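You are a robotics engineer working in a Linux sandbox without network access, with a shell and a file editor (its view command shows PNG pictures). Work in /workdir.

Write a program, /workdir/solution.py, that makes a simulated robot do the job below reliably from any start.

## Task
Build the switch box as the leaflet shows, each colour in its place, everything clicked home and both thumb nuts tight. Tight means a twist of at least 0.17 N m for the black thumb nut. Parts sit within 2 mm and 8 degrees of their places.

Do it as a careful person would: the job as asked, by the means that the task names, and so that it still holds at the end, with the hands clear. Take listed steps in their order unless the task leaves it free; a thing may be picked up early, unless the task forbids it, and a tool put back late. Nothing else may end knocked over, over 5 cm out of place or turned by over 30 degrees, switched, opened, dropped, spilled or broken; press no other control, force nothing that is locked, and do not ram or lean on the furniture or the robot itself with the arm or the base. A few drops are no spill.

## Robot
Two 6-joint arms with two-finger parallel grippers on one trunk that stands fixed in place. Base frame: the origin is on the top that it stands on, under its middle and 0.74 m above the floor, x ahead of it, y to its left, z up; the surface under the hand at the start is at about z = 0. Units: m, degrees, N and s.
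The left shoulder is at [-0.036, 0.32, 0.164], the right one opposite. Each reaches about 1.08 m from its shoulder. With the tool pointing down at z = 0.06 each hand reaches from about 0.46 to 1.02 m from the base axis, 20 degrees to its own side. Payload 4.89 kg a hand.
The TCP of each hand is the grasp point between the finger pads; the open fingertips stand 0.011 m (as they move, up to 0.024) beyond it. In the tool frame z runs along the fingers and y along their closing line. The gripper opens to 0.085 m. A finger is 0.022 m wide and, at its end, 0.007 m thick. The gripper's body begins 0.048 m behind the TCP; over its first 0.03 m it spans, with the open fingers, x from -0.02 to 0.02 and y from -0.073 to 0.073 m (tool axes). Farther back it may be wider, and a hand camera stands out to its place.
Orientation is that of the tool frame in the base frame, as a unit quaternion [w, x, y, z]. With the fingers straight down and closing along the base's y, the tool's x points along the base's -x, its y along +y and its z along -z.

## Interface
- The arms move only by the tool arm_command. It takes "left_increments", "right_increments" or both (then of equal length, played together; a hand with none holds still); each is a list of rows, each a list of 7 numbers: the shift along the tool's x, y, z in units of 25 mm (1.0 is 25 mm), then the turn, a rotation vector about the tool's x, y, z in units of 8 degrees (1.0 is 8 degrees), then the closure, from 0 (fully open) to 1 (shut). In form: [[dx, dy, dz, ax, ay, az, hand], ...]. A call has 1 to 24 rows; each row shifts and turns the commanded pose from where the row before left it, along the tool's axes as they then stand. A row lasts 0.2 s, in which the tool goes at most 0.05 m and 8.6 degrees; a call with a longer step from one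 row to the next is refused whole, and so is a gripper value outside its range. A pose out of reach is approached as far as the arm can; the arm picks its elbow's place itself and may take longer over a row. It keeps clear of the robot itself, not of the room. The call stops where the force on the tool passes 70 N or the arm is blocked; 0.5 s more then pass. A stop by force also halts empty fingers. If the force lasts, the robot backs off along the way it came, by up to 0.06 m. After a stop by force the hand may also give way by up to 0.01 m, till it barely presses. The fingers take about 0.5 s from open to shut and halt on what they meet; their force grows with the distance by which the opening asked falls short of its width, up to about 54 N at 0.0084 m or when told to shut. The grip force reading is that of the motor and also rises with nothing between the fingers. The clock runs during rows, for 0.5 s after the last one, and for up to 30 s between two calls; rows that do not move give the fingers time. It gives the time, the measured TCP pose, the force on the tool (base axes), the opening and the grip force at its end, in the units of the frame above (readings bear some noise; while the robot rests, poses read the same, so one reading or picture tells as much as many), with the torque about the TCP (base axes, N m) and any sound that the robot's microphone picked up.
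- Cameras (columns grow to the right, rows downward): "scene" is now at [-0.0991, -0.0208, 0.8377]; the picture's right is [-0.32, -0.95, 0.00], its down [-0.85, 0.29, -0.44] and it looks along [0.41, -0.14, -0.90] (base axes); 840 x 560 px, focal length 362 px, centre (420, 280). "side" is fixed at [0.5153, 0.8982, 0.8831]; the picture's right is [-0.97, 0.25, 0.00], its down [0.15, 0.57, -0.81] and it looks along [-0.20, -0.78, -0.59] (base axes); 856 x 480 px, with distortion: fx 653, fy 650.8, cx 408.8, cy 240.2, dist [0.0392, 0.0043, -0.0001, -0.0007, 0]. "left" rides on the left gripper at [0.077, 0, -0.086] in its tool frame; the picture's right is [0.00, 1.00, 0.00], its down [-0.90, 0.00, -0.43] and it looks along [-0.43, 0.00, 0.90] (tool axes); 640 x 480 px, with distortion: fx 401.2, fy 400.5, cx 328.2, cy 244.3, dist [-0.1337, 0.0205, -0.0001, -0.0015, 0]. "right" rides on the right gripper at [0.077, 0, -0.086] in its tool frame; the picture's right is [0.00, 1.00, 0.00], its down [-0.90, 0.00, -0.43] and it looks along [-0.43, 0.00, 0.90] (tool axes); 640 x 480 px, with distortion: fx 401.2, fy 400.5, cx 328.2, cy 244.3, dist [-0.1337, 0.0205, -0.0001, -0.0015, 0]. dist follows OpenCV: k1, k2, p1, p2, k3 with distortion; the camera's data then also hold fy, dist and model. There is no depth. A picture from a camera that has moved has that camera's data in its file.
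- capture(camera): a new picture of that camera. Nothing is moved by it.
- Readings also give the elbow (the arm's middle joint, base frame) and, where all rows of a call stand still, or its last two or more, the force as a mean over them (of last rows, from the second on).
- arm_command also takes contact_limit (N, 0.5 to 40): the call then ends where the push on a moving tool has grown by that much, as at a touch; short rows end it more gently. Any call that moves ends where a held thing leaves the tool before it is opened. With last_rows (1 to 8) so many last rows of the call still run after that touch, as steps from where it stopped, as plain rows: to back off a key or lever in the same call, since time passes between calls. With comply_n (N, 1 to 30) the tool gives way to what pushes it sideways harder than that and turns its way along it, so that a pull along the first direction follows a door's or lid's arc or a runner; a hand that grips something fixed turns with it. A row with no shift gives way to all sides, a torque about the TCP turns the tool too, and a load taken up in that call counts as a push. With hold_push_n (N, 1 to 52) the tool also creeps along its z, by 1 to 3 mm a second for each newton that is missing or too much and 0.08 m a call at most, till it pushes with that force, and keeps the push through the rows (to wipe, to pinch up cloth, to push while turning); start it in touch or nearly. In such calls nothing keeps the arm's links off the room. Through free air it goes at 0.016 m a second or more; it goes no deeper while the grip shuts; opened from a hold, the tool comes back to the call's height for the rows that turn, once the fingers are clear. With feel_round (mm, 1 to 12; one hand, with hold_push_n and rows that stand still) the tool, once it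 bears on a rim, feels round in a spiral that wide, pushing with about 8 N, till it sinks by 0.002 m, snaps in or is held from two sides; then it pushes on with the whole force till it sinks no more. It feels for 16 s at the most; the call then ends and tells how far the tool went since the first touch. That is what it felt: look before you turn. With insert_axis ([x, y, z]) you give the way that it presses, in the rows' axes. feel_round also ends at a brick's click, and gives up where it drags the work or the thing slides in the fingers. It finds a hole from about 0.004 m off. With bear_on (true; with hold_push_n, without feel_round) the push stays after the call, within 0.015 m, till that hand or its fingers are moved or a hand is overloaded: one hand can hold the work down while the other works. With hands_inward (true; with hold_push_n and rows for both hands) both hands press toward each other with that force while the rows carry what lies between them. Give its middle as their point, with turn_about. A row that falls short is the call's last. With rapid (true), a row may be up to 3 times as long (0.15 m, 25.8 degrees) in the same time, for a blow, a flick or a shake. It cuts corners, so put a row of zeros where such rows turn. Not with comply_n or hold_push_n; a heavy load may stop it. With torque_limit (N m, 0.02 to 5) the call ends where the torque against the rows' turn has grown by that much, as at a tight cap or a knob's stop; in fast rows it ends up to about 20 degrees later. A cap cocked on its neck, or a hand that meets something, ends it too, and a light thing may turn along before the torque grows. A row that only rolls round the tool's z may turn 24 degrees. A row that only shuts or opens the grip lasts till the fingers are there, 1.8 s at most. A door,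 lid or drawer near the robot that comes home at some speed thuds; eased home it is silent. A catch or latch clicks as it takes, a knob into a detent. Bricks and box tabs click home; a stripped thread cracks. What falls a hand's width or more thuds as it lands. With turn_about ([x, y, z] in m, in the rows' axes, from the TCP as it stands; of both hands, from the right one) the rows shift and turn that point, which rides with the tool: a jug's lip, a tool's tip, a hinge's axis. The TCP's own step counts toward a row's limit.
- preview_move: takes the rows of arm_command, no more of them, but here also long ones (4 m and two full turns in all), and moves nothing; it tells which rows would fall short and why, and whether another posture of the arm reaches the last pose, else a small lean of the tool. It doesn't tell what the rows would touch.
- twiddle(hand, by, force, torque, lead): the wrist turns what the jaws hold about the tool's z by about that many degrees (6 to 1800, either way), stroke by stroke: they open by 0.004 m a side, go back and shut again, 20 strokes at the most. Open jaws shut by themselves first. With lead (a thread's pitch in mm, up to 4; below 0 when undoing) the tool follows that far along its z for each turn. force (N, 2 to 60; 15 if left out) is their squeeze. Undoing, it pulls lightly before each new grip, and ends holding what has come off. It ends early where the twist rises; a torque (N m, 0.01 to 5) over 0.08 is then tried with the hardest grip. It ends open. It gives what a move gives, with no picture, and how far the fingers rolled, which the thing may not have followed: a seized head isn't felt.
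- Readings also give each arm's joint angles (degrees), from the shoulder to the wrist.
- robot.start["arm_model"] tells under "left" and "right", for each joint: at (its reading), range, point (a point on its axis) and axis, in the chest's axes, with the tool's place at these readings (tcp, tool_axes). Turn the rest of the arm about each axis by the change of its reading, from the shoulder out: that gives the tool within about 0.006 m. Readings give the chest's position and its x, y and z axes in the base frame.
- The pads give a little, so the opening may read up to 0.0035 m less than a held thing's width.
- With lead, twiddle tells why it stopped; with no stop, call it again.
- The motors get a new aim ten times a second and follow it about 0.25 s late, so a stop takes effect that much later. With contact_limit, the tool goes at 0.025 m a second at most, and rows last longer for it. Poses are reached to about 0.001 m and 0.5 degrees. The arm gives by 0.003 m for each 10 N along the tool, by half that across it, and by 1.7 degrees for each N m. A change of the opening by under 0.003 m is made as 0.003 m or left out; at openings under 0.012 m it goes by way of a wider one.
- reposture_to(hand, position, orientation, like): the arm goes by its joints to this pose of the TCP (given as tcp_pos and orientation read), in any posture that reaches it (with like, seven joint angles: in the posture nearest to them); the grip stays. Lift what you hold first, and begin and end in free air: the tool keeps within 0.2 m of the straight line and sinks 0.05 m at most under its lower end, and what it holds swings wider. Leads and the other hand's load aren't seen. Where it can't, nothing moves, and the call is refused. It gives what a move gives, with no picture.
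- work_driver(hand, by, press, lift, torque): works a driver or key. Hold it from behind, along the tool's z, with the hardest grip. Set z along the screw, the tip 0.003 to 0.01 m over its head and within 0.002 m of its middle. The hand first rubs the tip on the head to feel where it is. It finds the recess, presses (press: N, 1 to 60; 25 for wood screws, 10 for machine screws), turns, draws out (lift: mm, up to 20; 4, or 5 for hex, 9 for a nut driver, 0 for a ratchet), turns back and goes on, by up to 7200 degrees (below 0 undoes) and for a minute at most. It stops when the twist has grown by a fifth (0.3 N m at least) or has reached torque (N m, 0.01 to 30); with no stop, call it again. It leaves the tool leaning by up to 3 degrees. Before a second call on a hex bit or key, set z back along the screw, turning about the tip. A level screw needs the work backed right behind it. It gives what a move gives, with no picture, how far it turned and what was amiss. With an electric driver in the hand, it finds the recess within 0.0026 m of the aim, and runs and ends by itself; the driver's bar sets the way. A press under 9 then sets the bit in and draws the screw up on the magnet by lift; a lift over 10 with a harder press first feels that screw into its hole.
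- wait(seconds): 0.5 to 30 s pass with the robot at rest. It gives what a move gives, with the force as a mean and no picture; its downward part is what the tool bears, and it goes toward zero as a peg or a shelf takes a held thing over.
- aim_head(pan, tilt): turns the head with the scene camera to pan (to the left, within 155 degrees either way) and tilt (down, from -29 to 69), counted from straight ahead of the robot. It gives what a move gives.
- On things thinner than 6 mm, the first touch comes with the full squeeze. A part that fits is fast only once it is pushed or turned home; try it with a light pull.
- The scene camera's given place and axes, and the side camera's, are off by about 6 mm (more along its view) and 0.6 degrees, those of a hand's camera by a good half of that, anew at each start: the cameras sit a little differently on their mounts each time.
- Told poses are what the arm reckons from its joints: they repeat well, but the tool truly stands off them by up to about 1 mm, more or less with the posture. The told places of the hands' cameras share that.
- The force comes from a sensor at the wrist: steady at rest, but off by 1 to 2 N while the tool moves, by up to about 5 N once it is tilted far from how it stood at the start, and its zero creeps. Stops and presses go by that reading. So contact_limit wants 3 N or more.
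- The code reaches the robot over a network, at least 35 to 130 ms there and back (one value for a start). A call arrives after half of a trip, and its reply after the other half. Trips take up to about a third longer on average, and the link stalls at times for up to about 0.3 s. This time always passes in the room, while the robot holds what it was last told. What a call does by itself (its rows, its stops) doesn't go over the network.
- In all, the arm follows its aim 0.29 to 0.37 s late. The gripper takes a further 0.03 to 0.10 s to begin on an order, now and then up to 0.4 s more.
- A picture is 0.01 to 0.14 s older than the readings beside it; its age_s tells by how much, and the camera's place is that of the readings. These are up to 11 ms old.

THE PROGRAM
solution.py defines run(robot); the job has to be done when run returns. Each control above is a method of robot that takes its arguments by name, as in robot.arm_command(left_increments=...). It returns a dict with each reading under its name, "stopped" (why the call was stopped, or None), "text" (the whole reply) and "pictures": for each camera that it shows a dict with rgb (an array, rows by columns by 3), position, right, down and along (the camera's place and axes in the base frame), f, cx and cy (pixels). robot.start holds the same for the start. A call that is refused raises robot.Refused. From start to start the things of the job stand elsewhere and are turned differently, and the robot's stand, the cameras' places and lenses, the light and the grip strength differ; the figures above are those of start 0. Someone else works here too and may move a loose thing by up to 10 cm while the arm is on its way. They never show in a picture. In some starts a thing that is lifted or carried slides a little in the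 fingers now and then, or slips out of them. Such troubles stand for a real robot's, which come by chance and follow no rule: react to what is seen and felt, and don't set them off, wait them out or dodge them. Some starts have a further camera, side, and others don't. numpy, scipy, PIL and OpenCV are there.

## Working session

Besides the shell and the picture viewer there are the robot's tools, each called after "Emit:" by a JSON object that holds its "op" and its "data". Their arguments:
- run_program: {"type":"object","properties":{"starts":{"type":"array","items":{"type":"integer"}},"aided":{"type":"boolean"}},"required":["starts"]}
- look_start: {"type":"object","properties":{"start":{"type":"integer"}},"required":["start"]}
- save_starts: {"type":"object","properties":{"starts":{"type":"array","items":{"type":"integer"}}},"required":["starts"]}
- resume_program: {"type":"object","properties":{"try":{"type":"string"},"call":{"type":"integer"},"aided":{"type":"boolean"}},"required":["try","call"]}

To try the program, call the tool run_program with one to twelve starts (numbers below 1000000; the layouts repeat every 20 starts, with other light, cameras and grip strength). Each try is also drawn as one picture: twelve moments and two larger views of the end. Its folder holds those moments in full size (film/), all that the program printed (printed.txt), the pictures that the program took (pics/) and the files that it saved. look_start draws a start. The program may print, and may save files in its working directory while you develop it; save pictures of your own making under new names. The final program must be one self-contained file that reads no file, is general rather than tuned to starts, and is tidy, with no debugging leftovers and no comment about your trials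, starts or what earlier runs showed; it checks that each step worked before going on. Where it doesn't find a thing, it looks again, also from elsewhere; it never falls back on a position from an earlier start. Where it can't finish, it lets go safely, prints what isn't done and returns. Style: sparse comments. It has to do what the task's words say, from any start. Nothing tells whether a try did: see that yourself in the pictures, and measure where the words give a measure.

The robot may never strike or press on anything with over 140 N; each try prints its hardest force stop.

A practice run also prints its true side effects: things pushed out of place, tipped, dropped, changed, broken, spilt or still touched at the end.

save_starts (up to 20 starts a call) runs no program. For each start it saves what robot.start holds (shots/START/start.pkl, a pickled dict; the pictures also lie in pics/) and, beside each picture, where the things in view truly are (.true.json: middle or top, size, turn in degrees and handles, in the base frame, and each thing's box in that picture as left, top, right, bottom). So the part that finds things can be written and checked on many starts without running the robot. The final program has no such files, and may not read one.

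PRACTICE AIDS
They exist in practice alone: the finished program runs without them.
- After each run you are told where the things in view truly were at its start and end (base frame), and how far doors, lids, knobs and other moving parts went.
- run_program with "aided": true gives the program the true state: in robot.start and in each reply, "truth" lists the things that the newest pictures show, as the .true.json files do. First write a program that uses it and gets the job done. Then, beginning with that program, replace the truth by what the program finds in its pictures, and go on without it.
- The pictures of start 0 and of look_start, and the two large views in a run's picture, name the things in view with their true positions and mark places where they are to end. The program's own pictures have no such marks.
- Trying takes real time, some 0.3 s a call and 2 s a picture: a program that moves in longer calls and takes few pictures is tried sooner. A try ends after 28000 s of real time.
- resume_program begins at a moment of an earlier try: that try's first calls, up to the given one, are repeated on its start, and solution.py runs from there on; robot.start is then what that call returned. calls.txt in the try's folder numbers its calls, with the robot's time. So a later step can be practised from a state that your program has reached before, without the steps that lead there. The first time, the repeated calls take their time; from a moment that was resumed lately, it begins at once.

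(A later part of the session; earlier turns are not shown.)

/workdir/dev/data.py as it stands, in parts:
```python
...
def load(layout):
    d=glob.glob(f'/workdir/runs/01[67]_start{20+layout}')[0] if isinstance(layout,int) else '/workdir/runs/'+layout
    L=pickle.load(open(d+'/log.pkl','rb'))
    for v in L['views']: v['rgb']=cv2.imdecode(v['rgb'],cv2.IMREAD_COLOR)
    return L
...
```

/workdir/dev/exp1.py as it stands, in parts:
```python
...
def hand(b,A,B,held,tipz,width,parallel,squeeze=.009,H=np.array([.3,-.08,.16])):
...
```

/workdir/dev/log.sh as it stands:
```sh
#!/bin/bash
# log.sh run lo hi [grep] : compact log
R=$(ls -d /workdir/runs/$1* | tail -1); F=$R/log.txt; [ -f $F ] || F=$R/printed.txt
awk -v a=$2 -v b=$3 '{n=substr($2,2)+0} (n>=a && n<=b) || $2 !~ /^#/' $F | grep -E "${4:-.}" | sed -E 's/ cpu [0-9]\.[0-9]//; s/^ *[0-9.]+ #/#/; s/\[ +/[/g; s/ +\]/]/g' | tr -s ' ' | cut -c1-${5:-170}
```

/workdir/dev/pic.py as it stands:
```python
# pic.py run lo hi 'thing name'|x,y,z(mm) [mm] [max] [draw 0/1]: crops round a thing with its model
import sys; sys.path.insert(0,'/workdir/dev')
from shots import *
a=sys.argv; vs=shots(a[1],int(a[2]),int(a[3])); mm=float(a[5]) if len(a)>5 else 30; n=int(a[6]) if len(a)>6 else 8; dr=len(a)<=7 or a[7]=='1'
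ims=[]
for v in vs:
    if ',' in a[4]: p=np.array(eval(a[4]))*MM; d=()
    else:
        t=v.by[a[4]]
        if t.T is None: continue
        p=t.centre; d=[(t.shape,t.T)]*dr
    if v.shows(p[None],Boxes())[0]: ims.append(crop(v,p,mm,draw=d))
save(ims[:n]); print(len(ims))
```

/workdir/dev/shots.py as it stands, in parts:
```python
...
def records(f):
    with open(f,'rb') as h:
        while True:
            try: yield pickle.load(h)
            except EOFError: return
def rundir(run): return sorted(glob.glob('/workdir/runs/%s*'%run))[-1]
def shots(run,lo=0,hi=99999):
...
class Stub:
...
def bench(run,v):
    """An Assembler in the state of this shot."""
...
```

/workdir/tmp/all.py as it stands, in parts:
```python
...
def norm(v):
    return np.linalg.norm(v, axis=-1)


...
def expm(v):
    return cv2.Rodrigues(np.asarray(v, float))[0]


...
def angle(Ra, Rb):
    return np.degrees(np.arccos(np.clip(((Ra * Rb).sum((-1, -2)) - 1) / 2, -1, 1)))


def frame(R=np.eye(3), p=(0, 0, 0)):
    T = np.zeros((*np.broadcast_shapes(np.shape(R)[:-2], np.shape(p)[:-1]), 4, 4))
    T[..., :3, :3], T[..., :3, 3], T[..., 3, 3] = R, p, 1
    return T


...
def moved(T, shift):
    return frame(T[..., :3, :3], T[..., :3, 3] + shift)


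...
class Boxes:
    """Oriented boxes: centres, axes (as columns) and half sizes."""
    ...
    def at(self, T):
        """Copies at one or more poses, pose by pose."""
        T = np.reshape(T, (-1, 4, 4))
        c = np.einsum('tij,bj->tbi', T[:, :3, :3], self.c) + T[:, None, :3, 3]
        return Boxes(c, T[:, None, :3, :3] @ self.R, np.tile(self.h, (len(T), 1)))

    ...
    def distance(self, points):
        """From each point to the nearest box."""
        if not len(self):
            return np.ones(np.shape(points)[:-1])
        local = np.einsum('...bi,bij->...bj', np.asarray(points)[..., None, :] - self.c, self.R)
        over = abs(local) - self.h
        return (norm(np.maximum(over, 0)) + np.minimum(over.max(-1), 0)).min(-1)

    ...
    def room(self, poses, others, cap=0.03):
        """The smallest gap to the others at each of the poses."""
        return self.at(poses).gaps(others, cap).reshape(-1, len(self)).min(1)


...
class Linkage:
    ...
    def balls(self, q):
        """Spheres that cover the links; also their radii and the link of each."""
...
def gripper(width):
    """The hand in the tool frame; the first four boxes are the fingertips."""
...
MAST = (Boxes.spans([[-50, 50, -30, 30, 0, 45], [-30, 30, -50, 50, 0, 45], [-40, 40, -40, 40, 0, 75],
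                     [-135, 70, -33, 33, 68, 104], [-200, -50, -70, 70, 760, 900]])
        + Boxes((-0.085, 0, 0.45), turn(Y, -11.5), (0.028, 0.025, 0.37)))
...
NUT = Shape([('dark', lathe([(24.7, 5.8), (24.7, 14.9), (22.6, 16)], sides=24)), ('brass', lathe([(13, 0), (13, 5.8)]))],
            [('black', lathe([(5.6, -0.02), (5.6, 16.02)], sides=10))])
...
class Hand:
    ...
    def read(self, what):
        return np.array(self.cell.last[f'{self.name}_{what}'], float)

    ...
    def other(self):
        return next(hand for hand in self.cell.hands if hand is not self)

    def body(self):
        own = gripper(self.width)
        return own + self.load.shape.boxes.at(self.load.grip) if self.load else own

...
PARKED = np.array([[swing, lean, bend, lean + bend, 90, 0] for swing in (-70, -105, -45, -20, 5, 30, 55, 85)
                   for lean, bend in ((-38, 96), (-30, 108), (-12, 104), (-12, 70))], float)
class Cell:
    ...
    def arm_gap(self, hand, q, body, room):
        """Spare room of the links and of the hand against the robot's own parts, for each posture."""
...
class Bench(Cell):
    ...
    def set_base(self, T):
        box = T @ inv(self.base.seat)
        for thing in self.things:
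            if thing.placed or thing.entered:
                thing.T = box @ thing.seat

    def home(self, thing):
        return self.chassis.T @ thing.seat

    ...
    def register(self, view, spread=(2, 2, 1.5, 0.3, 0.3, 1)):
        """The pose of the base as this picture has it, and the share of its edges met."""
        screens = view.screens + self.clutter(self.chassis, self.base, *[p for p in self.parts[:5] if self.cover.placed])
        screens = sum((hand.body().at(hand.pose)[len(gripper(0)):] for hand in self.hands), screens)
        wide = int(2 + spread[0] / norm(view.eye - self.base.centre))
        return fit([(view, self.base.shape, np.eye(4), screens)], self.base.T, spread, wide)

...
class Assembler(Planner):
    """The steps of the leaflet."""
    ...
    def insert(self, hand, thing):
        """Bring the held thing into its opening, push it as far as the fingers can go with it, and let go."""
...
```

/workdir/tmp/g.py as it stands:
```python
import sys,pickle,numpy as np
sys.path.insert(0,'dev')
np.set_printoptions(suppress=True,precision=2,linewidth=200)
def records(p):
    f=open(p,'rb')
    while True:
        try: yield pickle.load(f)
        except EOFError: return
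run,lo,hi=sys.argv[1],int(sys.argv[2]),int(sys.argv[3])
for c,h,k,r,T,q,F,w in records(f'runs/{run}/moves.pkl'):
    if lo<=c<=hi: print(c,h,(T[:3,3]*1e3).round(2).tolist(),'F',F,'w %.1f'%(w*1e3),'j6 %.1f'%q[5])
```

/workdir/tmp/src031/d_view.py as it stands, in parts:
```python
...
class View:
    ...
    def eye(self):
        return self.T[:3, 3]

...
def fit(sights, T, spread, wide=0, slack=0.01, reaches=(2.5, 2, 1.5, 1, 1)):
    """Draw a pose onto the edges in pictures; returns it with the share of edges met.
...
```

```bash
cd /workdir && grep -h -c 'drive .* False' runs/031*/log.txt | tr '\n' ' '; cat > tmp/dr.py <<'EOF'
import re
exec(open('dev/shots.py').read())
start=pickle.load(open('/workdir/shots/0/start.pkl','rb'))
for run in sys.argv[1:]:
    d=rundir(run); calls=[int(m) for m in re.findall(r'#(\d+) +drive \w+ -> False',open(d+'/log.txt').read())]
    r=Stub(); r.start=start; b=Assembler(r); H={h.name:h for h in b.hands}
    Q={h.name:h.joints for h in b.hands}; P={h.name:h.pose for h in b.hands}; W={'left':.085,'right':.085}; hist=[]
    for c,h,k,why,T,q,F,w in records(d+'/moves.pkl'):
        A=P[h]
        for row in k[h+'_increments']: A=A@frame(expm(np.radians(row[3:6])*8),np.array(row[:3])*.025)
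        hist.append((c,h,A,len(k[h+'_increments']))); P[h]=T; Q[h]=q; W[h]=w
        if c in calls:
            A=[x for x in hist if x[1]==h and x[3]>2][-1][2]; hand=H[h]; o=hand.other.name; body=gripper(round(w,3))
            pl,ra,li=hand.linkage.balls(q); th=hand.other.linkage.balls(Q[o])[0]
            D=norm(pl[:,None]-th)-ra[:,None]-ra; i,j=np.unravel_index(D.argmin(),D.shape)
            g=body.at(T).distance(th)-ra; g2=gripper(round(W[o],3)).at(P[o]).distance(pl)-ra; m=MAST.distance(pl)-ra
            own=body.at(T).distance(pl[li<6])-ra[li<6]
            print(run[-2:],c,h,'at',(T[:3,3]*1e3).round(),'off',((T-A)[:3,3]*1e3).round(),'%.0f deg'%angle(T[:3,:3],A[:3,:3]),'q',q.round(),'| arms %.0f (%d,%d) hand-arm %.0f (%d) arm-hand %.0f (%d) mast %.0f (%d) own %.0f'%(D.min()*1e3,li[i],li[j],g.min()*1e3,li[g.argmin()],g2.min()*1e3,li[g2.argmin()],m.min()*1e3,li[m.argmin()],own.min()*1e3),why or '')
EOF
python3 tmp/dr.py 031_start{65,68,69,70,72,73,74,75,76,78} | cut -c1-230 | head -50
```

```text
10 2 1 13 7 32 1 7 2 1 65 205 left at [ -6. -39. 302.] off [ 33. -46. -21.] 6 deg q [ 81.  -8. 105. 101.  89. -10.] | arms 198 (8,3) hand-arm 176 (3) arm-hand 489 (8) mast 5 (8) own 97 
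65 247 left at [-15. -16. 311.] off [ 23. -19. -14.] 3 deg q [  82.  -11.  106.   98.   90. -151.] | arms 167 (7,4) hand-arm 125 (3) arm-hand 368 (8) mast -4 (8) own 105 
65 253 left at [-10. -20. 306.] off [-295.  -87.  220.] 101 deg q [  82.  -10.  106.   99.   91. -150.] | arms 96 (7,4) hand-arm 77 (3) arm-hand 350 (1) mast -2 (8) own 105 
65 255 left at [-10. -20. 306.] off [-295.  -87.  220.] 101 deg q [  82.  -10.  106.   99.   91. -150.] | arms 96 (7,4) hand-arm 77 (3) arm-hand 350 (1) mast -2 (8) own 105 
65 257 left at [-10. -20. 306.] off [-295.  -87.  220.] 101 deg q [  82.  -10.  106.   99.   91. -150.] | arms 96 (7,4) hand-arm 77 (3) arm-hand 350 (1) mast -2 (8) own 105 
65 259 left at [-10. -20. 306.] off [-295.  -91.  220.] 99 deg q [  82.  -10.  106.   99.   91. -150.] | arms 96 (7,4) hand-arm 77 (3) arm-hand 350 (1) mast -2 (8) own 105 
65 261 left at [-10. -20. 306.] off [-295.  -91.  220.] 99 deg q [  82.  -10.  106.   99.   91. -150.] | arms 96 (7,4) hand-arm 77 (3) arm-hand 350 (1) mast -2 (8) own 105 
65 263 left at [-10. -20. 306.] off [-295.  -91.  220.] 99 deg q [  82.  -10.  106.   99.   91. -150.] | arms 96 (7,4) hand-arm 77 (3) arm-hand 350 (1) mast -2 (8) own 105 
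65 768 right at [ 10.  15. 342.] off [49. 24. 19.] 12 deg q [ 78. -12. 102.  93.  88. 154.] | arms 126 (7,4) hand-arm 96 (3) arm-hand 382 (8) mast 30 (8) own 100 
65 980 left at [ -6.  -9. 317.] off [ 32. -15.  -8.] 5 deg q [  84.  -11.  105.   96.   95. -151.] | arms 113 (7,4) hand-arm 95 (3) arm-hand 316 (6) mast -5 (8) own 100 
68 144 left at [298. 225. 353.] off [-20. -38. -19.] 17 deg q [ 15. -37. 117.  92.  92. 130.] | arms 108 (8,6) hand-arm 14 (6) arm-hand 132 (2) mast 181 (2) own 105 
68 809 left at [395.  55. 156.] off [ 103.  -76. -389.] 58 deg q [ 26.  35.  77.  54.  79. -76.] | arms 34 (4,8) hand-arm 87 (8) arm-hand 94 (3) mast 191 (2) own 108 
69 527 left at [ -1. -38. 305.] off [ 35. -45. -21.] 6 deg q [ 80.  -9. 106. 101.  89.  -8.] | arms 162 (7,4) hand-arm 153 (3) arm-hand 442 (8) mast 10 (8) own 96 
70 174 left at [-20. -15. 326.] off [ 20. -22.   3.] 4 deg q [  82.  -12.  104.   96.   89. -152.] | arms 163 (7,4) hand-arm 128 (3) arm-hand 353 (8) mast -2 (8) own 108 
70 193 left at [ 22.  10. 281.] off [ 59.   3. -45.] 8 deg q [ 81. -10. 108.  94.  97. -83.] | arms 134 (8,4) hand-arm 150 (3) arm-hand 308 (8) mast 12 (8) own 82 
70 207 left at [ 22.  10. 281.] off [ 59.   3. -45.] 8 deg q [ 81. -10. 108.  94.  97. -83.] | arms 151 (8,6) hand-arm 97 (6) arm-hand 240 (8) mast 12 (8) own 82 
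70 209 right at [253.   5. 100.] off [ 4. -1. -4.] 6 deg q [ 62.  15. 144. 199. 115.   3.] | arms 91 (8,8) hand-arm 204 (8) arm-hand 7 (8) mast 72 (7) own 60 
70 211 right at [253.   5.  99.] off [ 4. -1. -4.] 6 deg q [ 62.  15. 144. 199. 115.   3.] | arms 91 (8,8) hand-arm 204 (8) arm-hand 7 (8) mast 72 (7) own 60 
70 213 right at [253.   5.  99.] off [ 4. -1. -4.] 6 deg q [ 62.  15. 144. 199. 115.   3.] | arms 91 (8,8) hand-arm 204 (8) arm-hand 7 (8) mast 72 (7) own 60 
70 250 left at [ 211. -428.   68.] off [4. 2. 0.] 1 deg q [ 71.  60.  40. 100.  90. 128.] | arms 44 (8,1) hand-arm 21 (1) arm-hand 21 (4) mast 11 (4) own 106 
70 261 left at [290. 132. 570.] off [-0.  0. -0.] 0 deg q [ 30. -10.  64.  54.  90. 128.] | arms 225 (8,7) hand-arm 188 (7) arm-hand 242 (8) mast 196 (2) own 107 
70 281 left at [148.  64. 564.] off [ 10. -54. -44.] 10 deg q [ 54. -11.  66.  55.  90. -52.] | arms 194 (8,7) hand-arm 179 (7) arm-hand 209 (8) mast 114 (6) own 82 
70 341 left at [ 11. -18. 312.] off [ 50. -26. -11.] 8 deg q [  82.  -10.  105.   98.   97. -136.] | arms 106 (7,4) hand-arm 99 (3) arm-hand 332 (6) mast 6 (7) own 98 
70 387 left at [ 259. -326.  318.] off [ 1. -0.  0.] 0 deg q [60. 39. 42. 79. 75. 84.] | arms 131 (5,8) hand-arm 181 (1) arm-hand 53 (5) mast 87 (4) own 116 
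70 652 left at [-10. -36. 328.] off [ 28. -44.   4.] 6 deg q [  82.  -10.  103.   99.   90. -153.] | arms 142 (7,4) hand-arm 108 (3) arm-hand 361 (8) mast 5 (8) own 105 
70 679 left at [ 18. -16. 284.] off [ 55. -22. -42.] 8 deg q [  81.  -10.  109.  102.   96. -109.] | arms 154 (7,4) hand-arm 145 (3) arm-hand 294 (6) mast 9 (8) own 88 
72 633 right at [-14.  -1. 338.] off [24.  6. 14.] 1 deg q [ 82. -12. 103.  91.  90.  48.] | arms 161 (7,4) hand-arm 171 (4) arm-hand 351 (8) mast 3 (8) own 105 
72 831 left at [-20. -30. 309.] off [ 20. -33. -15.] 4 deg q [ 82.  -9. 105.  98.  88.   2.] | arms 196 (7,4) hand-arm 178 (3) arm-hand 498 (8) mast -5 (8) own 97 
72 853 right at [ 16.  18. 279.] off [ 54.  25. -45.] 8 deg q [ 80.  -6. 105.  94.  93. 127.] | arms 130 (7,4) hand-arm 128 (3) arm-hand 324 (8) mast 17 (8) own 104 
72 866 right at [ 16.  18. 279.] off [ 54.  25. -45.] 8 deg q [ 80.  -6. 105.  94.  93. 127.] | arms 43 (8,4) hand-arm 40 (3) arm-hand 312 (1) mast 17 (8) own 104 
72 868 right at [ 16.  18. 279.] off [ 54.  25. -45.] 8 deg q [ 80.  -6. 105.  94.  93. 127.] | arms 43 (8,4) hand-arm 40 (3) arm-hand 312 (1) mast 17 (8) own 104 
72 881 left at [ -2. -47. 299.] off [ 37. -52. -25.] 6 deg q [ 81.  -8. 105. 103.  91. -16.] | arms 139 (7,4) hand-arm 145 (3) arm-hand 426 (8) mast 5 (8) own 95 
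72 1013 right at [-20.  -3. 360.] off [19.  3. 36.] 4 deg q [ 82. -14. 101.  91.  89.  51.] | arms 247 (7,4) hand-arm 213 (3) arm-hand 212 (6) mast 3 (8) own 105 
73 119 left at [-11. -30. 324.] off [ 28. -36.   1.] 6 deg q [ 82. -10. 104.  98.  90.   1.] | arms 166 (7,4) hand-arm 159 (3) arm-hand 438 (6) mast 2 (8) own 96 
73 347 left at [ 40. 182. 108.] off [-14.  37. -35.] 69 deg q [112.  -4. 150. 120. 149.  30.] | arms 121 (6,8) hand-arm 132 (8) arm-hand 70 (6) mast 132 (8) own 15 
73 349 left at [ 40. 182. 108.] off [-15.  37. -36.] 69 deg q [112.  -4. 150. 120. 149.  30.] | arms 121 (6,8) hand-arm 132 (8) arm-hand 70 (6) mast 132 (8) own 15 
73 351 left at [ 40. 182. 108.] off [-15.  37. -36.] 69 deg q [112.  -4. 150. 120. 149.  30.] | arms 121 (6,8) hand-arm 132 (8) arm-hand 70 (6) mast 132 (8) own 15 
73 353 left at [ 40. 182. 108.] off [-13.  -4. -34.] 120 deg q [112.  -4. 150. 120. 149.  30.] | arms 121 (6,8) hand-arm 132 (8) arm-hand 70 (6) mast 132 (8) own 15 
73 355 left at [ 40. 182. 108.] off [-13.  -4. -34.] 120 deg q [112.  -4. 150. 120. 149.  30.] | arms 121 (6,8) hand-arm 132 (8) arm-hand 70 (6) mast 132 (8) own 15 
73 357 left at [ 40. 182. 108.] off [-13.  -4. -34.] 120 deg q [112.  -4. 150. 120. 149.  30.] | arms 121 (6,8) hand-arm 132 (8) arm-hand 70 (6) mast 132 (8) own 15 
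73 359 left at [ 40. 182. 108.] off [-12.  11. -34.] 126 deg q [112.  -4. 150. 120. 149.  30.] | arms 121 (6,8) hand-arm 132 (8) arm-hand 70 (6) mast 132 (8) own 15 
73 361 left at [ 40. 182. 108.] off [-12.  11. -34.] 126 deg q [112.  -4. 150. 120. 149.  30.] | arms 121 (6,8) hand-arm 132 (8) arm-hand 70 (6) mast 132 (8) own 15 
73 363 left at [ 40. 182. 108.] off [-12.  11. -34.] 126 deg q [112.  -4. 150. 120. 149.  30.] | arms 121 (6,8) hand-arm 132 (8) arm-hand 70 (6) mast 132 (8) own 15 
73 365 left at [ 40. 182. 108.] off [ 38. -19. -40.] 45 deg q [112.  -4. 150. 120. 149.  30.] | arms 121 (6,8) hand-arm 132 (8) arm-hand 70 (6) mast 132 (8) own 15 
73 367 left at [ 40. 182. 108.] off [ 38. -19. -40.] 45 deg q [112.  -4. 150. 120. 149.  30.] | arms 121 (6,8) hand-arm 132 (8) arm-hand 70 (6) mast 132 (8) own 15 
73 369 left at [ 40. 182. 108.] off [ 38. -19. -40.] 45 deg q [112.  -4. 150. 120. 149.  30.] | arms 121 (6,8) hand-arm 132 (8) arm-hand 70 (6) mast 132 (8) own 15 
73 371 left at [ 40. 182. 108.] off [ 30.  53. -50.] 81 deg q [112.  -4. 150. 120. 149.  30.] | arms 121 (6,8) hand-arm 132 (8) arm-hand 70 (6) mast 132 (8) own 15 
73 373 left at [ 40. 182. 108.] off [ 30.  53. -50.] 81 deg q [112.  -4. 150. 120. 149.  30.] | arms 121 (6,8) hand-arm 132 (8) arm-hand 70 (6) mast 132 (8) own 15 
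73 375 left at [ 40. 182. 108.] off [ 30.  53. -50.] 81 deg q [112.  -4. 150. 120. 149.  30.] | arms 121 (6,8) hand-arm 132 (8) arm-hand 70 (6) mast 132 (8) own 15 
73 377 left at [ 40. 182. 108.] off [ 36. -28. -43.] 47 deg q [112.  -4. 150. 120. 149.  30.] | arms 121 (6,8) hand-arm 132 (8) arm-hand 70 (6) mast 132 (8) own 15 
```

```bash
cd /workdir && cat > tmp/dr2.py <<'EOF'
import re
exec(open('dev/shots.py').read())
start=pickle.load(open('/workdir/shots/0/start.pkl','rb'))
rows=[]
for d in sorted(glob.glob('runs/03[01]_*')):
    r=Stub(); r.start=start; b=Assembler(r); H={h.name:h for h in b.hands}
    Q={}; P={}; W={}; AIM={}
    for c,h,k,why,T,q,F,w in records(d+'/moves.pkl'):
        rowsk=k[h+'_increments']; prev=P.get(h); P[h]=T; Q[h]=q; W[h]=w
        if len(Q)<2 or prev is None or why: continue
        A=prev
        for row in rowsk: A=A@frame(expm(np.radians(row[3:6])*8),np.array(row[:3])*.025)
        if norm(A[:3,3]-prev[:3,3])<.004: continue
        off=norm((T-A)[:3,3]); ok=off<.002
        hand=H[h]; o=hand.other.name; body=gripper(round(w,3))
        pl,ra,li=hand.linkage.balls(q); th=hand.other.linkage.balls(Q[o])[0]
        D=(norm(pl[:,None]-th)-ra[:,None]-ra)
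        g=body.at(T).distance(th)-ra; g2=gripper(round(W[o],3)).at(P[o]).distance(pl)-ra; m=MAST.distance(pl)-ra
        own=body.at(T).distance(pl[li<6])-ra[li<6]
        selfs=min((norm(pl[a][:,None]-pl[f])-ra[a][:,None]-ra[f]).min() for a,f in ((li<4,li>5),(li==5,li==8)))
        rows.append((d[-2:],c,h,ok,off,D.min(),g[li<3].min(),g[li>=3].min(),g2.min(),m[(li>2)&(li<6)].min(),m[li>5].min(),body.room(T,MAST,.1)[0],own.min(),selfs,len(rowsk)))
pickle.dump(rows,open('tmp/dr2.pkl','wb'))
names='arms hand-base hand-arm arm-hand mast-elbow mast-wrist mast-hand own self'.split()
V=np.array([r[5:14] for r in rows])*1e3; ok=np.array([r[3] for r in rows]); off=np.array([r[4] for r in rows])*1e3
for k,n in enumerate(names): print(n,np.sort(V[ok,k])[[0,1,2,4,8,16,32,64]].round())
last=None
for r,v in zip(rows,V):
    if r[4]>.008 and r[14]!=24 and (last is None or abs(v-last).max()>2): print(r[0],r[1],r[2],'off %.0f'%(r[4]*1e3),' '.join('%s %.0f'%(n,x) for n,x in zip(names,v) if x<50)); last=v
EOF
export OMP_NUM_THREADS=1 OPENBLAS_NUM_THREADS=1; python3 tmp/dr2.py | cut -c1-150 | awk 'NR<=9 || ($0 !~ /mast-wrist -?[0-9] /)' | head -90
```

```text
arms [20. 28. 28. 28. 31. 34. 38. 46.]
hand-base [12. 12. 14. 17. 19. 26. 33. 40.]
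hand-arm [19. 20. 22. 29. 34. 39. 48. 58.]
arm-hand [ 8. 11. 21. 22. 24. 27. 36. 46.]
mast-elbow [10. 11. 11. 11. 17. 31. 35. 42.]
mast-wrist [-43. -43. -42. -42. -41. -40. -39.  38.]
mast-hand [-19. -19. -19. -17. -12. -10.   2.  12.]
own [14. 14. 14. 14. 17. 19. 27. 43.]
self [26. 27. 27. 29. 31. 33. 36. 52.]
48 159 right off 73 arms 38 arm-hand -4 mast-wrist 23 mast-hand 3
48 161 right off 327 arms 39 arm-hand 4 mast-wrist 37 mast-hand 20
48 221 right off 55 arm-hand 47 mast-wrist 19 mast-hand -10
48 239 right off 20 mast-wrist 31 mast-hand -12
48 267 left off 50 hand-arm -8
48 474 left off 55 mast-wrist -41 mast-hand -7
65 72 left off 11 arm-hand 43
65 114 right off 14 
65 220 right off 10 
65 278 right off 15 
65 292 right off 20 
65 331 left off 12 
65 404 right off 9 arms 38
65 562 right off 20 
65 612 left off 10 
65 664 right off 15 arms 35
65 740 right off 10 
65 767 right off 57 mast-wrist 30 mast-hand -9
65 794 left off 14 
65 841 right off 11 
65 882 left off 11 
65 976 right off 12 
65 1023 left off 11 
68 76 right off 14 
68 121 left off 13 arms 30
68 141 left off 23 arms 29
68 143 left off 47 hand-arm 14
68 158 right off 13 
68 197 left off 11 arm-hand 44
68 246 right off 10 
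68 288 left off 10 
68 322 right off 8 
68 808 left off 410 arms 34
68 975 right off 10 
68 1224 right off 11 
68 1366 right off 11 
68 1467 right off 11 mast-hand 49
69 72 left off 8 
69 116 right off 12 
69 169 right off 10 
69 184 right off 13 
69 219 right off 10 
69 259 left off 11 
69 451 right off 13 arm-hand 44
69 502 right off 10 arm-hand 48
69 526 left off 60 mast-wrist 10 mast-hand -7
69 551 right off 10 
69 603 left off 10 
69 669 right off 11 
70 93 right off 13 
70 136 left off 14 
70 148 left off 17 
70 189 right off 9 arms 31 hand-arm 41 arm-hand 37
70 192 left off 74 mast-wrist 12 mast-hand -8
70 206 left off 74 mast-wrist 12 mast-hand -8
70 241 left off 12 
70 254 left off 19 arms 39 hand-base 19 arm-hand 21 mast-elbow 11
70 273 left off 10 arms 42 hand-base 19 mast-elbow 11
70 274 left off 10 arms 41 hand-base 20 mast-elbow 11
70 275 left off 21 arms 41 hand-base 20 mast-elbow 10
70 328 right off 14 
70 338 right off 15 
70 381 left off 14 hand-base 12 mast-elbow 33
70 534 right off 15 arm-hand 43
70 579 left off 10 
70 626 right off 10 
70 811 right off 11 
70 851 left off 12 
70 900 right off 11 
72 72 left off 10 
72 113 left off 11 arm-hand 49
72 156 left off 11 
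72 395 left off 11 
72 685 right off 16 arms 29 hand-base 19 hand-arm 37
72 804 left off 11 
72 852 right off 74 mast-wrist 17 mast-hand -10
72 865 right off 75 arms 43 hand-arm 40 mast-wrist 17 mast-hand -10
73 74 left off 11 arm-hand 42
73 137 right off 15 arms 47 hand-base 31
73 149 right off 18 arms 45 hand-base 31
73 311 right off 14 arms 44
```

```bash
cd /workdir && dev/log.sh 031_start73 318 346 . 150; dev/log.sh 031_start73 376 470 . 150 | grep -v 'drive left'; cat > tmp/t.py <<'EOF'
exec(open('dev/shots.py').read())
for c,h,k,why,T,q,F,w in records(rundir('031_start73')+'/moves.pkl'):
    if (325<=c<=348 or 395<=c<=425) and h=='left': print(c,len(k[h+'_increments']),(T[:3,3]*1e3).round(),q.round(),why)
start=pickle.load(open('/workdir/shots/0/start.pkl','rb')); r=Stub(); r.start=start; b=Assembler(r)
for roll in (0,90,-90,150):
    print(roll,(b.arm_gap(b.hands[0],PARKED+[0,0,0,0,0,roll],gripper(.085),Boxes())*1e3).round())
EOF
python3 tmp/t.py
```

```text
#323 lift 56.3 68.3:-1(-0,-1) 108.3:-1(-0,-1)
#323 pick_up cover -> right
#324 gauge right 1 merit 0.68 change [0.02 -0.16 -0.16 0.75 -0.18 -0.03] w 55.9
#327 register 0.71 [-0.92 0.57 -0.34 -0.02 -0.01 -0.24]
#328 gauge right 1 merit 0.60 change [-0.02 -0.09 -0. 0.16 -0.04 0.01] w 55.9
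#333 register 0.64 [0.28 0.28 -0.38 0.09 -0.03 -0.14]
#333 register 0.69 [2.44 1.45 -1.82 -0.17 -0.27 -0.09]
#333 gauge right 2 merit 0.72 change [0.16 -0.54 0.43 -0.85 0.1 0.] w 55.9
#337 left 9.46 side [-0.49 -0.61] F [1.6 -0.2 -0.5]
#337 enter right cover -> True
#342 bear 8.2:-1(0,-0) 6.0:3(1,-1) 5.6:14(-1,-4) 5.6:17(-1,2) 5.6:2(0,-0)
#343 SETBACK cover it does not go down
#343 recover cover -> None
#343 ===== cover [358. 161. 29.]
#344 gauge right 1 merit 0.55 change [-0.12 0.34 -0.47 0.88 0.01 0.03] w 55.9
#381 look left -> None
#399 look left -> None
#400 register 0.00 [0. 0. 0. -0. -0. -0.]
#404 SETBACK cover the box is not where it was
#409 put_down right -> None
#409 recover cover -> None
#409 ===== cover [346. -444. 29.]
#409 any_pick cover -> pick right w56.0 o81.0 tilt0 p[0. 0. 56.]
#411 any_pick cover -> pick right w56.0 o81.0 tilt0 p[0. 0. 56.]
#413 confirm True merit 0.75 0.67 change [0. -0.1 0.1] at [345.8 -445. 28.4] low 0.2 up [-0. 0. 1.]
#419 lift 56.3 67.9:-2(1,0) 108.9:-2(1,0)
#419 pick_up cover -> right
#420 gauge right 1 merit 0.63 change [0.51 0.1 -0.16 -0.45 0.08 0.09] w 55.9
#425 register 0.67 [0.34 0.42 -0.56 0.19 0.01 -0.21]
#426 gauge right 1 merit 0.58 change [0.01 0.04 -0.03 -0.02 -0.03 -0.01] w 55.9
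#431 register 0.65 [0.13 -0.45 0.4 0.17 -0.05 0.06]
#431 register 0.64 [-0.02 -0.56 0.26 0.09 -0. 0.01]
#431 gauge right 2 merit 0.83 change [0.14 0.23 0.56 0.6 0.18 0.01] w 55.9
#435 left 9.29 side [-0.71 0.08] F [1.3 0.2 -1.3]
#435 enter right cover -> True
#440 bear 8.5:-0(0,0) 6.1:4(-0,1) 6.1:14(-2,-3) 6.1:20(-0,-3) 6.1:3(-2,0)
#441 SETBACK cover it does not go down
#441 recover cover -> None
#441 ===== cover [346. -445. 28.]
#442 gauge right 1 merit 0.59 change [-0.13 -0.13 -0.56 -0.69 -0.12 -0.03] w 55.9
#445 register 0.72 [-0.51 0.33 -0.37 -0.04 0.02 -0.07]
#446 gauge right 1 merit 0.59 change [-0.01 -0.03 -0.01 -0.03 -0.01 0.] w 55.9
#451 register 0.60 [0.08 -0.19 0.14 0.1 0.05 -0.02]
#451 register 0.60 [0.21 -0.49 0.12 0.04 0.06 0.05]
#451 gauge right 2 merit 0.80 change [-0.53 -0.16 1.01 0.67 0.02 0.15] w 55.9
#455 left 9.38 side [0.1 -0.29] F [1.8 0.1 -0.9]
#455 enter right cover -> True
#460 bear 8.3:-0(0,-0) 5.5:3(1,-1) 4.6:11(-1,-1) 4.6:17(2,-1) 4.6:2(1,0)
#462 ===== first nut [394. -257. 8.]
#462 any_pick first nut -> pick right w24.7 o35.7 tilt0 p[0. 0. 31.2]
#464 spot fnut 0.77
#464 any_pick first nut -> pick right w24.7 o35.7 tilt0 p[0. 0. 31.2]
#466 confirm True merit 0.78 0.69 change [-0.1 0.1 0.3] at [394.1 -256.8 8.3] low 0.2 up [-0. 0.01 1.]
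326 3 [ 59. 161. 152.] [103. -10. 140. 105. 141. 161.] None
330 2 [ 49. 170. 122.] [107.  -4. 143. 108. 145. 171.] None
332 23 [ 40. 184. 106.] [113.  -4. 150. 121. 149.  27.] None
346 10 [ 40. 182. 108.] [112.  -4. 150. 120. 149.  30.] None
347 2 [ 40. 182. 108.] [112.  -4. 150. 120. 149.  30.] None
348 10 [ 40. 182. 108.] [112.  -4. 150. 120. 149.  30.] None
395 2 [ 40. 182. 108.] [112.  -4. 150. 120. 149.  30.] None
396 11 [ 40. 182. 108.] [112.  -4. 150. 120. 149.  30.] None
397 2 [ 40. 182. 108.] [112.  -4. 150. 120. 149.  30.] None
398 11 [ 40. 182. 108.] [112.  -4. 150. 120. 149.  30.] None
399 2 [ 40. 182. 108.] [112.  -4. 150. 120. 149.  30.] None
403 12 [157. 135. 296.] [ 57. -26. 118.  88. 104. -75.] None
421 5 [ 47. 204. 465.] [ 55. -38.  96.  58.  90. -75.] None
423 24 [ 38. 165. 152.] [ 110.   -7.  140.  100.  146. -161.] None
424 3 [ 43. 179. 128.] [ 111.   -4.  143.  102.  147. -167.] None
0 [ 22.  22.  22.  22.  22.  22.  22.  22.  22.  22.  22.  22.  22.  22.  22.  22.  22.  22.  22.  22.  22.  22.  22.  22.  22.  22.  22.  22.  22.  22. -51. -52.]
90 [ 22.  22.  22.  22.  22.  22.  22.  22.  22.  22.  22.  22.  22.  22.  22.  22.  22.  22.  22.  22.  22.  22.  22.  22.  22.  22.  22.  22.  22.  22. -47. -52.]
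-90 [ 22.  22.  22.  22.  22.  22.  22.  22.  22.  22.  22.  22.  22.  22.  22.  22.  22.  22.  22.  22.  22.  22.  22.  22.  22.  22.  22.  22.  22.  22. -49. -52.]
150 [ 22.  22.  22.  22.  22.  22.  22.  22.  22.  22.  22.  22.  22.  22.  22.  22.  22.  22.  22.  22.  22.  22.  22.  22.  22.  22.  22.  22.  22.   7. -53. -52.]
```

```bash
cd /workdir && for d in runs/03[01]_*; do echo -n "${d: -2}: "; grep -A1 'enter .* cover -> True' $d/log.txt | grep ' bear' | awk '{printf "%s  ", $(NF-1)}'; echo; done; dev/log.sh 031_start68 440 740 'SETBACK|twid|tighten|twist|rolled|enter|left [0-9]|come_over|screw' 200 | head -70
```

```text
48: 
65: 3.0:18(1,1)  
68: 4.7:18(1,-0)  
69: 3.1:22(-4,-2)  
70: 3.3:17(-3,-1)  
72: 3.1:22(-3,1)  
73: 5.6:17(-1,2)  6.1:20(-0,-3)  4.6:17(2,-1)  
74: 
75: 2.7:18(-4,-3)  
76: 2.9:18(-1,4)  
78: 3.4:19(4,-0)  
#455 left 8.25 side [-0.12 -0.29] F [0.6 0.1 0.8]
#455 enter right second nut -> True
#455 left 8.25 side [-0.12 -0.29] F [0.6 0.1 0.8]
#461 ! fingers rolled: 900.0
#461 twiddle right second nut -> None
#464 ! the twist at the wrist rose to the torque asked for fingers rolled: 96.0
#464 twiddle right second nut -> str
#465 ! the twist at the wrist rose to the torque asked for fingers rolled: 0.0
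#465 twiddle right second nut -> str
#468 ! the twist at the wrist rose to the torque asked for fingers rolled: 0.0
#468 twiddle right second nut -> str
#469 ! the twist at the wrist rose to the torque asked for fingers rolled: 0.0
#469 twiddle right second nut -> str
#472 ! the twist at the wrist rose to the torque asked for fingers rolled: 0.0
#472 twiddle right second nut -> str
#473 ! the twist at the wrist rose to the torque asked for fingers rolled: 0.0
#473 twiddle right second nut -> str
#476 ! the twist at the wrist rose to the torque asked for fingers rolled: 0.0
#476 twiddle right second nut -> str
#477 ! the twist at the wrist rose to the torque asked for fingers rolled: 0.0
#477 twiddle right second nut -> str
#480 ! the twist at the wrist rose to the torque asked for fingers rolled: 0.0
#480 twiddle right second nut -> str
#481 ! the twist at the wrist rose to the torque asked for fingers rolled: 0.0
#481 twiddle right second nut -> str
#484 ! the twist at the wrist rose to the torque asked for fingers rolled: 0.0
#484 twiddle right second nut -> str
#485 ! the twist at the wrist rose to the torque asked for fingers rolled: 0.0
#485 twiddle right second nut -> str
#485 screw_down right second nut -> False
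#486 SETBACK second nut it is not home
#488 come_over second nut -> right
#491 ! the twist at the wrist rose to the torque asked for fingers rolled: 0.0
#491 twiddle right second nut -> str
#492 ! the twist at the wrist rose to the torque asked for fingers rolled: 0.0
#492 twiddle right second nut -> str
#495 ! the twist at the wrist rose to the torque asked for fingers rolled: 0.0
#495 twiddle right second nut -> str
#496 ! the twist at the wrist rose to the torque asked for fingers rolled: 0.0
#496 twiddle right second nut -> str
#499 ! the twist at the wrist rose to the torque asked for fingers rolled: 0.0
#499 twiddle right second nut -> str
#500 ! the twist at the wrist rose to the torque asked for fingers rolled: 0.0
#500 twiddle right second nut -> str
#503 ! the twist at the wrist rose to the torque asked for fingers rolled: 0.0
#503 twiddle right second nut -> str
#504 ! the twist at the wrist rose to the torque asked for fingers rolled: 0.0
#504 twiddle right second nut -> str
#507 ! the twist at the wrist rose to the torque asked for fingers rolled: 0.0
#507 twiddle right second nut -> str
#508 ! the twist at the wrist rose to the torque asked for fingers rolled: 0.0
#508 twiddle right second nut -> str
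#511 ! the twist at the wrist rose to the torque asked for fingers rolled: 0.0
#511 twiddle right second nut -> str
#512 ! the twist at the wrist rose to the torque asked for fingers rolled: 0.0
#512 twiddle right second nut -> str
#515 ! the twist at the wrist rose to the torque asked for fingers rolled: 0.0
#515 twiddle right second nut -> str
#516 ! the twist at the wrist rose to the torque asked for fingers rolled: 0.0
#516 twiddle right second nut -> str
#516 screw_down right second nut -> False
#517 SETBACK second nut it is not home
#528 come_over second nut -> left
#531 ! the twist at the wrist rose to the torque asked for fingers rolled: 0.0
#531 twiddle left second nut -> str
#532 ! the twist at the wrist rose to the torque asked for fingers rolled: 0.0
#532 twiddle left second nut -> str
#535 ! the twist at the wrist rose to the torque asked for fingers rolled: 0.0
#535 twiddle left second nut -> str
#536 ! the twist at the wrist rose to the torque asked for fingers rolled: 0.0
```

```bash
cd /workdir && dev/log.sh 031_start68 556 760 'SETBACK|tighten|twists|rolled: [1-9]|enter|left [0-9]|come_over|screw|pick_up|gauge|=====|lift' 220 | head -60; python3 tmp/g.py 031_start68 450 474; grep -n "twiddle" runs/031_start68/calls.txt | sed -n 1,8p | cut -c1-220
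```

```text
#556 screw_down left second nut -> False
#557 SETBACK second nut it is not home
#557 ===== second nut [131. 111. 72.]
#560 come_over second nut -> right
#588 screw_down right second nut -> False
#589 SETBACK second nut it is not home
#620 ===== second nut [287. 109. 69.]
#629 pick_up second nut -> None
#632 come_over second nut -> left
#651 ! the twist at the wrist rose to the torque asked for fingers rolled: 1.0
#660 screw_down left second nut -> False
#661 SETBACK second nut it is not home
#661 ===== second nut [126. 108. 72.]
#665 come_over second nut -> right
#693 screw_down right second nut -> False
#694 SETBACK second nut it is not home
#699 ===== second nut [126. 108. 75.]
#699 pick_up second nut -> None
#703 come_over second nut -> left
#710 ! the twist at the wrist rose to the torque asked for fingers rolled: 340.0
#740 tighten left second nut -> 0.210
#740 twists 0.01 0.02 0.00 0.06 0.09 0.02 0.16 0.17 -0.03 0.18 0.23 0.00 0.19 0.16 0.03 0.25 0.15 0.05 0.25 0.23 0.07 0.05 0.05 0.05 0.05 0.04 0.02 0.01 0.01
#743 ! fingers rolled: 900.0
#746 ! the twist at the wrist rose to the torque asked for fingers rolled: 171.0
452 right [133.9, 115.7, 113.1] F [ 0.  -0.7  0.2] w 24.4 j6 9.8
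453 right [133.8, 115.6, 109.0] F [-0.4 -0.5 -0.3] w 24.4 j6 10.3
454 right [134.0, 115.7, 106.8] F [ 0.4 -0.9 -0.8] w 24.4 j6 10.1
455 right [134.1, 116.0, 102.8] F [0.6 0.1 0.8] w 24.4 j6 10.1
456 right [134.2, 116.0, 98.4] F [ 3.4  1.9 -0.1] w 24.4 j6 10.1
457 right [133.3, 115.3, 97.6] F [0.2 0.  0.2] w 31.9 j6 10.1
458 left [146.1, 61.0, 545.4] F [-0.3 -0.2  0.4] w 85.1 j6 -28.8
460 right [133.9, 116.4, 94.7] F [-0.7 -1.1 -0.3] w 31.9 j6 10.3
463 right [133.5, 115.3, 94.3] F [-0.3 -0.6 -0.3] w 36.1 j6 9.6
467 right [133.7, 114.9, 94.5] F [ 0.2  0.4 -0.7] w 36.1 j6 68.6
471 right [133.9, 114.4, 95.0] F [-0.7 -0.2 -0.4] w 36.1 j6 68.5
364:364 635.9 s twiddle
367:367 700.3 s twiddle
370:370 727.9 s twiddle
403:403 771.8 s twiddle
461:461 904.0 s twiddle
464:464 920.9 s twiddle
465:465 933.5 s twiddle
468:468 947.1 s twiddle
```

```bash
cd /workdir && dev/log.sh 031_start68 741 800 'SETBACK|tighten|twists|rolled|screw|=====' 220 | head; python3 dev/pic.py 031_start68 456 745 134,115,68 45 12; grep -h -E 'rolled' runs/031_start{65,69,70,72,73,75,76,78}/log.txt | sed -E 's/.*rolled: //' | tr '\n' ' '
```

```text
#743 ! fingers rolled: 900.0
#746 ! the twist at the wrist rose to the torque asked for fingers rolled: 171.0
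#770 tighten left second nut -> 0.355
#770 twists 0.00 0.12 0.03 0.00 0.18 0.14 0.12 0.13 -0.01 0.26 0.15 0.09 0.18 0.30 0.18 0.20 0.32 0.06 0.42 0.48 -0.03 -0.01 -0.01
#770 screw_down left second nut -> True
#771 ===== meter [467. -8. 10.]
65
900.0 900.0 349.0 900.0 900.0 354.0 900.0 900.0 342.0 900.0 900.0 343.0 900.0 900.0 347.0 900.0 900.0 351.0 900.0 900.0 342.0 900.0 900.0 352.0 900.0 900.0 351.0 900.0 900.0 342.0 900.0 900.0 344.0 900.0 900.0 342.0 900.0 900.0 348.0 900.0 900.0 334.0 900.0 900.0 348.0 900.0 900.0 350.0 
```

View /workdir/tmp/m.png

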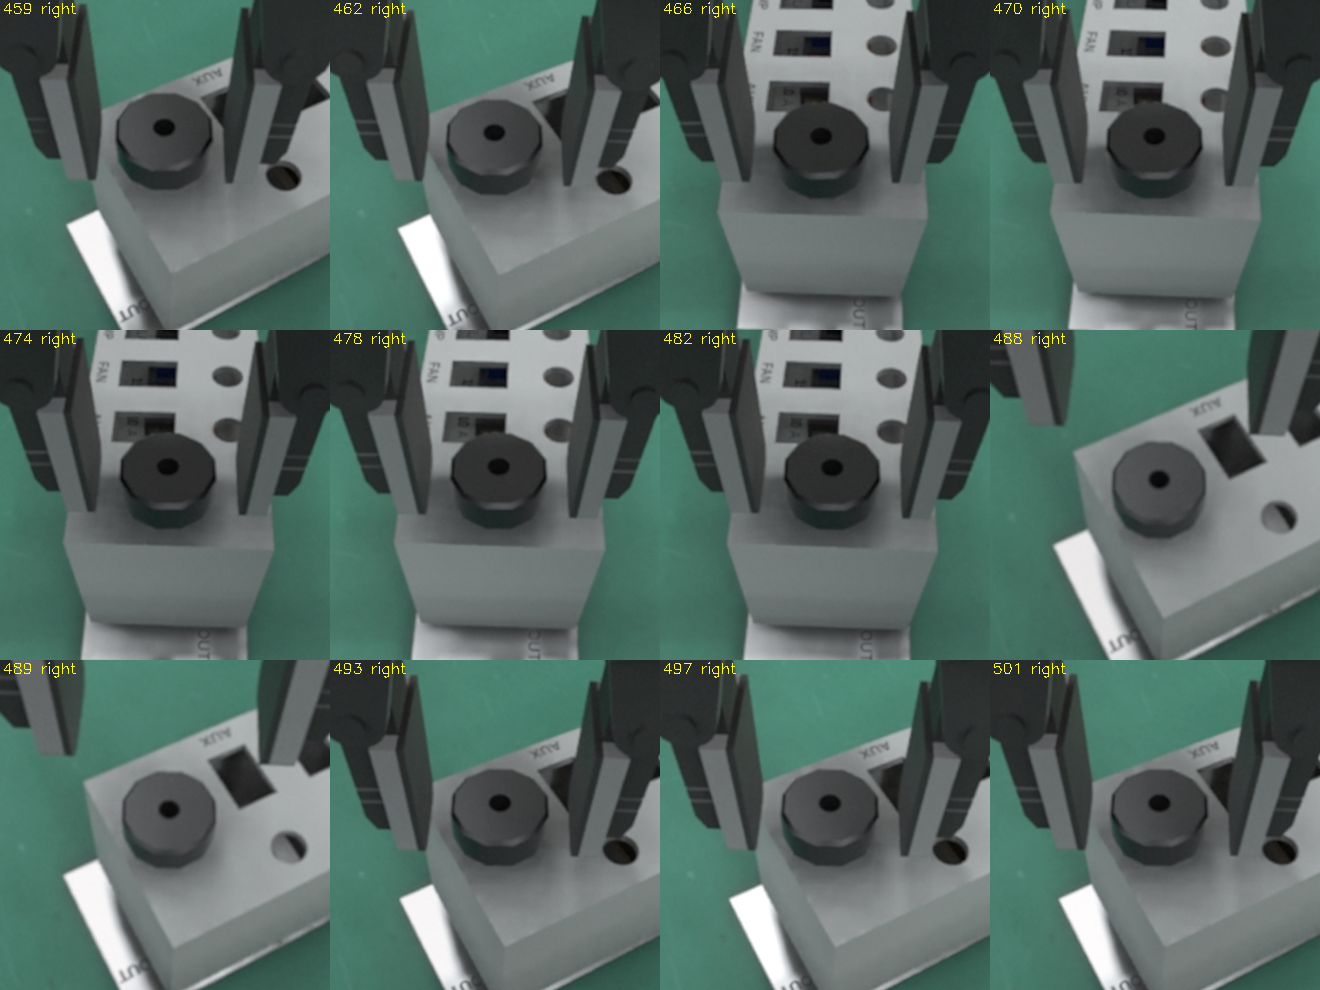

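```bash
cd /workdir && cat > tmp/t.py <<'EOF'
import re
exec(open('dev/shots.py').read())
for run in sys.argv[1:]:
    log=open(rundir(run)+'/log.txt').read()
    calls=[int(l.split()[0]) for l in open(rundir(run)+'/calls.txt') if 'twiddle' in l]
    V=[v for v in shots(run,calls[0]-3,calls[-1]+3) if v.call+2 in calls or v.call-1 in calls]
    b=bench(run,V[0]); out=[]
    for v in V:
        for t,s in zip(b.things,v.things): t.T,t.grip,t.placed=s.T,s.grip,s.placed
        for h,(T,w,q,mount,load) in zip(b.hands,v.hands):
            b.last.update({h.name+'_tcp_pos':T[:3,3],h.name+'_orientation':np.roll(Rotation.from_matrix(T[:3,:3]).as_quat(),1),h.name+'_grip_width':w,h.name+'_joint angles':np.insert(q,2,0)})
        nut=b.parts[6] if b.parts[5].placed else b.parts[5]
        T,share=b.register(v); b.set_base(T); home=b.home(nut)
        res=[]
        for up in (0.0005,0.0025,0.0045):
            S=[(v,NUT,np.eye(4),v.screens)]
            P,sh=fit(S,moved(home,up*Z),(0.15,0.15,2,0.2,0.2,0.1),6,0.0001); res.append((sh,(P-home)[2,3]*1e3))
        out.append('%d:%.1f(%.2f,%.2f)'%(v.call,max(res)[1],max(res)[0],share))
    print(run,' '.join(out[:12]+out[12:][-8:]))
EOF
export OMP_NUM_THREADS=1 OPENBLAS_NUM_THREADS=1; sed -n '/^def fit/,$p' src/d_view.py; python3 tmp/t.py 031_start{68,65,69,70,72,73,75,76,78}
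```

```text
def fit(sights, T, spread, wide=0, slack=0.01, reaches=(2.5, 2, 1.5, 1, 1)):
    """Draw a pose onto the edges in pictures; returns it with the share of edges met.

    A sight is a view, a shape, the frame that T counts from and the boxes that hide the shape. Spread tells how
    far T may be off along (mm) and about (degrees) that frame's axes. Wide is a first search and slack the error
    of each picture, both in pixels.
    """
    start, middle, share = T, sights[0][1].middle, 0.0
    shifts = np.zeros(3 * len(sights))
    slack = np.minimum((shifts[::3] + slack)[:, None], (9, 9, 0.25))
    spread = np.r_[np.array(spread, float) * np.repeat([MM, np.pi / 180], 3), slack.ravel()]
    if wide and (found := linearise(sights, T, shifts, wide)):
        T = nudged(T, middle, best_jump(found[0][:, :6], found[1], found[3], spread[:6]))
    for reach in reaches:
        if not (found := linearise(sights, T, shifts, int(2 * reach) + 1)):
            return start, 0.0
        J, worth, places, clear = found
        off = np.r_[apply(T, middle) - apply(start, middle), logm(T[:3, :3] @ start[:3, :3].T), shifts]
        step = np.zeros(len(off))
        for _ in range(4):
            left = places - (J @ step)[:, None]
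            pick = np.arange(len(J)), (clear * np.exp(-0.5 * (left / reach) ** 2)).argmax(1)
            weight = worth * clear[pick] / (1 + (left[pick] / (0.7 * reach)) ** 2) ** 2 / reach ** 2
            step = np.linalg.solve((J.T * weight) @ J + np.diag(spread ** -2), (J.T * weight) @ places[pick] - off / spread ** 2)
        T, shifts = nudged(T, middle, step[:6]), shifts + step[6:]
        share = (worth * clear[pick] * np.exp(-0.5 * (left[pick] / 0.7) ** 2)).sum() / worth.sum()
    return T, share
031_start68 362:5.3(0.58,0.75) 365:3.4(0.56,0.74) 368:1.5(0.56,0.74) 371:0.9(0.54,0.71) 401:0.8(0.54,0.71) 404:0.9(0.54,0.72) 459:3.3(0.61,0.77) 462:1.3(0.60,0.77) 466:0.8(0.47,0.88) 470:0.8(0.47,0.88) 474:0.8(0.49,0.88) 478:0.8(0.48,0.88) 686:1.0(0.63,0.76) 690:1.0(0.64,0.76) 704:-0.5(0.77,0.81) 708:0.3(0.73,0.76) 711:-0.4(0.76,0.73) 741:0.8(0.42,0.72) 744:0.2(0.64,0.71) 747:0.3(0.69,0.77)
031_start65 435:4.7(0.71,0.85) 438:2.7(0.67,0.85) 441:0.8(0.64,0.85) 444:0.0(0.68,0.84) 487:3.7(0.80,0.81) 490:1.8(0.75,0.80) 493:-0.3(0.77,0.80) 496:-1.0(0.76,0.86)
031_start69 329:4.9(0.57,0.75) 332:2.9(0.43,0.75) 335:0.8(0.40,0.75) 338:0.2(0.78,0.73) 385:5.4(0.68,0.84) 388:3.5(0.62,0.78) 391:1.4(0.57,0.80) 394:0.6(0.57,0.83)
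031_start70 417:3.8(0.80,0.88) 420:1.9(0.73,0.87) 423:-0.2(0.72,0.88) 426:-0.8(0.74,0.88) 469:4.1(0.77,0.80) 472:2.2(0.68,0.78) 475:0.2(0.65,0.78) 478:-0.5(0.69,0.77)
031_start72 457:4.7(0.77,0.75) 460:2.6(0.68,0.72) 463:0.6(0.69,0.73) 466:-0.2(0.69,0.74) 514:5.4(0.72,0.82) 517:3.1(0.73,0.83) 520:1.2(0.75,0.83) 523:0.5(0.75,0.84)
031_start73 489:4.9(0.80,0.77) 492:2.8(0.77,0.76) 495:0.9(0.75,0.77) 498:0.1(0.78,0.76) 550:4.2(0.78,0.80) 553:2.2(0.77,0.77) 556:0.1(0.79,0.79) 559:-0.6(0.80,0.80)
031_start75 354:4.8(0.58,0.87) 357:2.8(0.62,0.85) 360:0.8(0.61,0.85) 363:0.0(0.66,0.85) 537:4.2(0.75,0.81) 540:2.2(0.70,0.80) 543:0.1(0.68,0.79) 546:-0.6(0.73,0.82)
031_start76 371:5.4(0.68,0.87) 374:3.4(0.58,0.86) 377:1.5(0.59,0.86) 380:0.8(0.65,0.86) 440:5.4(0.65,0.90) 443:3.3(0.63,0.88) 446:1.3(0.63,0.88) 449:0.6(0.61,0.89)
031_start78 341:4.5(0.83,0.78) 344:2.6(0.80,0.78) 347:0.6(0.82,0.78) 350:-0.1(0.73,0.79) 396:4.5(0.83,0.82) 399:2.5(0.77,0.82) 402:0.5(0.78,0.82) 405:-0.1(0.79,0.83)
```

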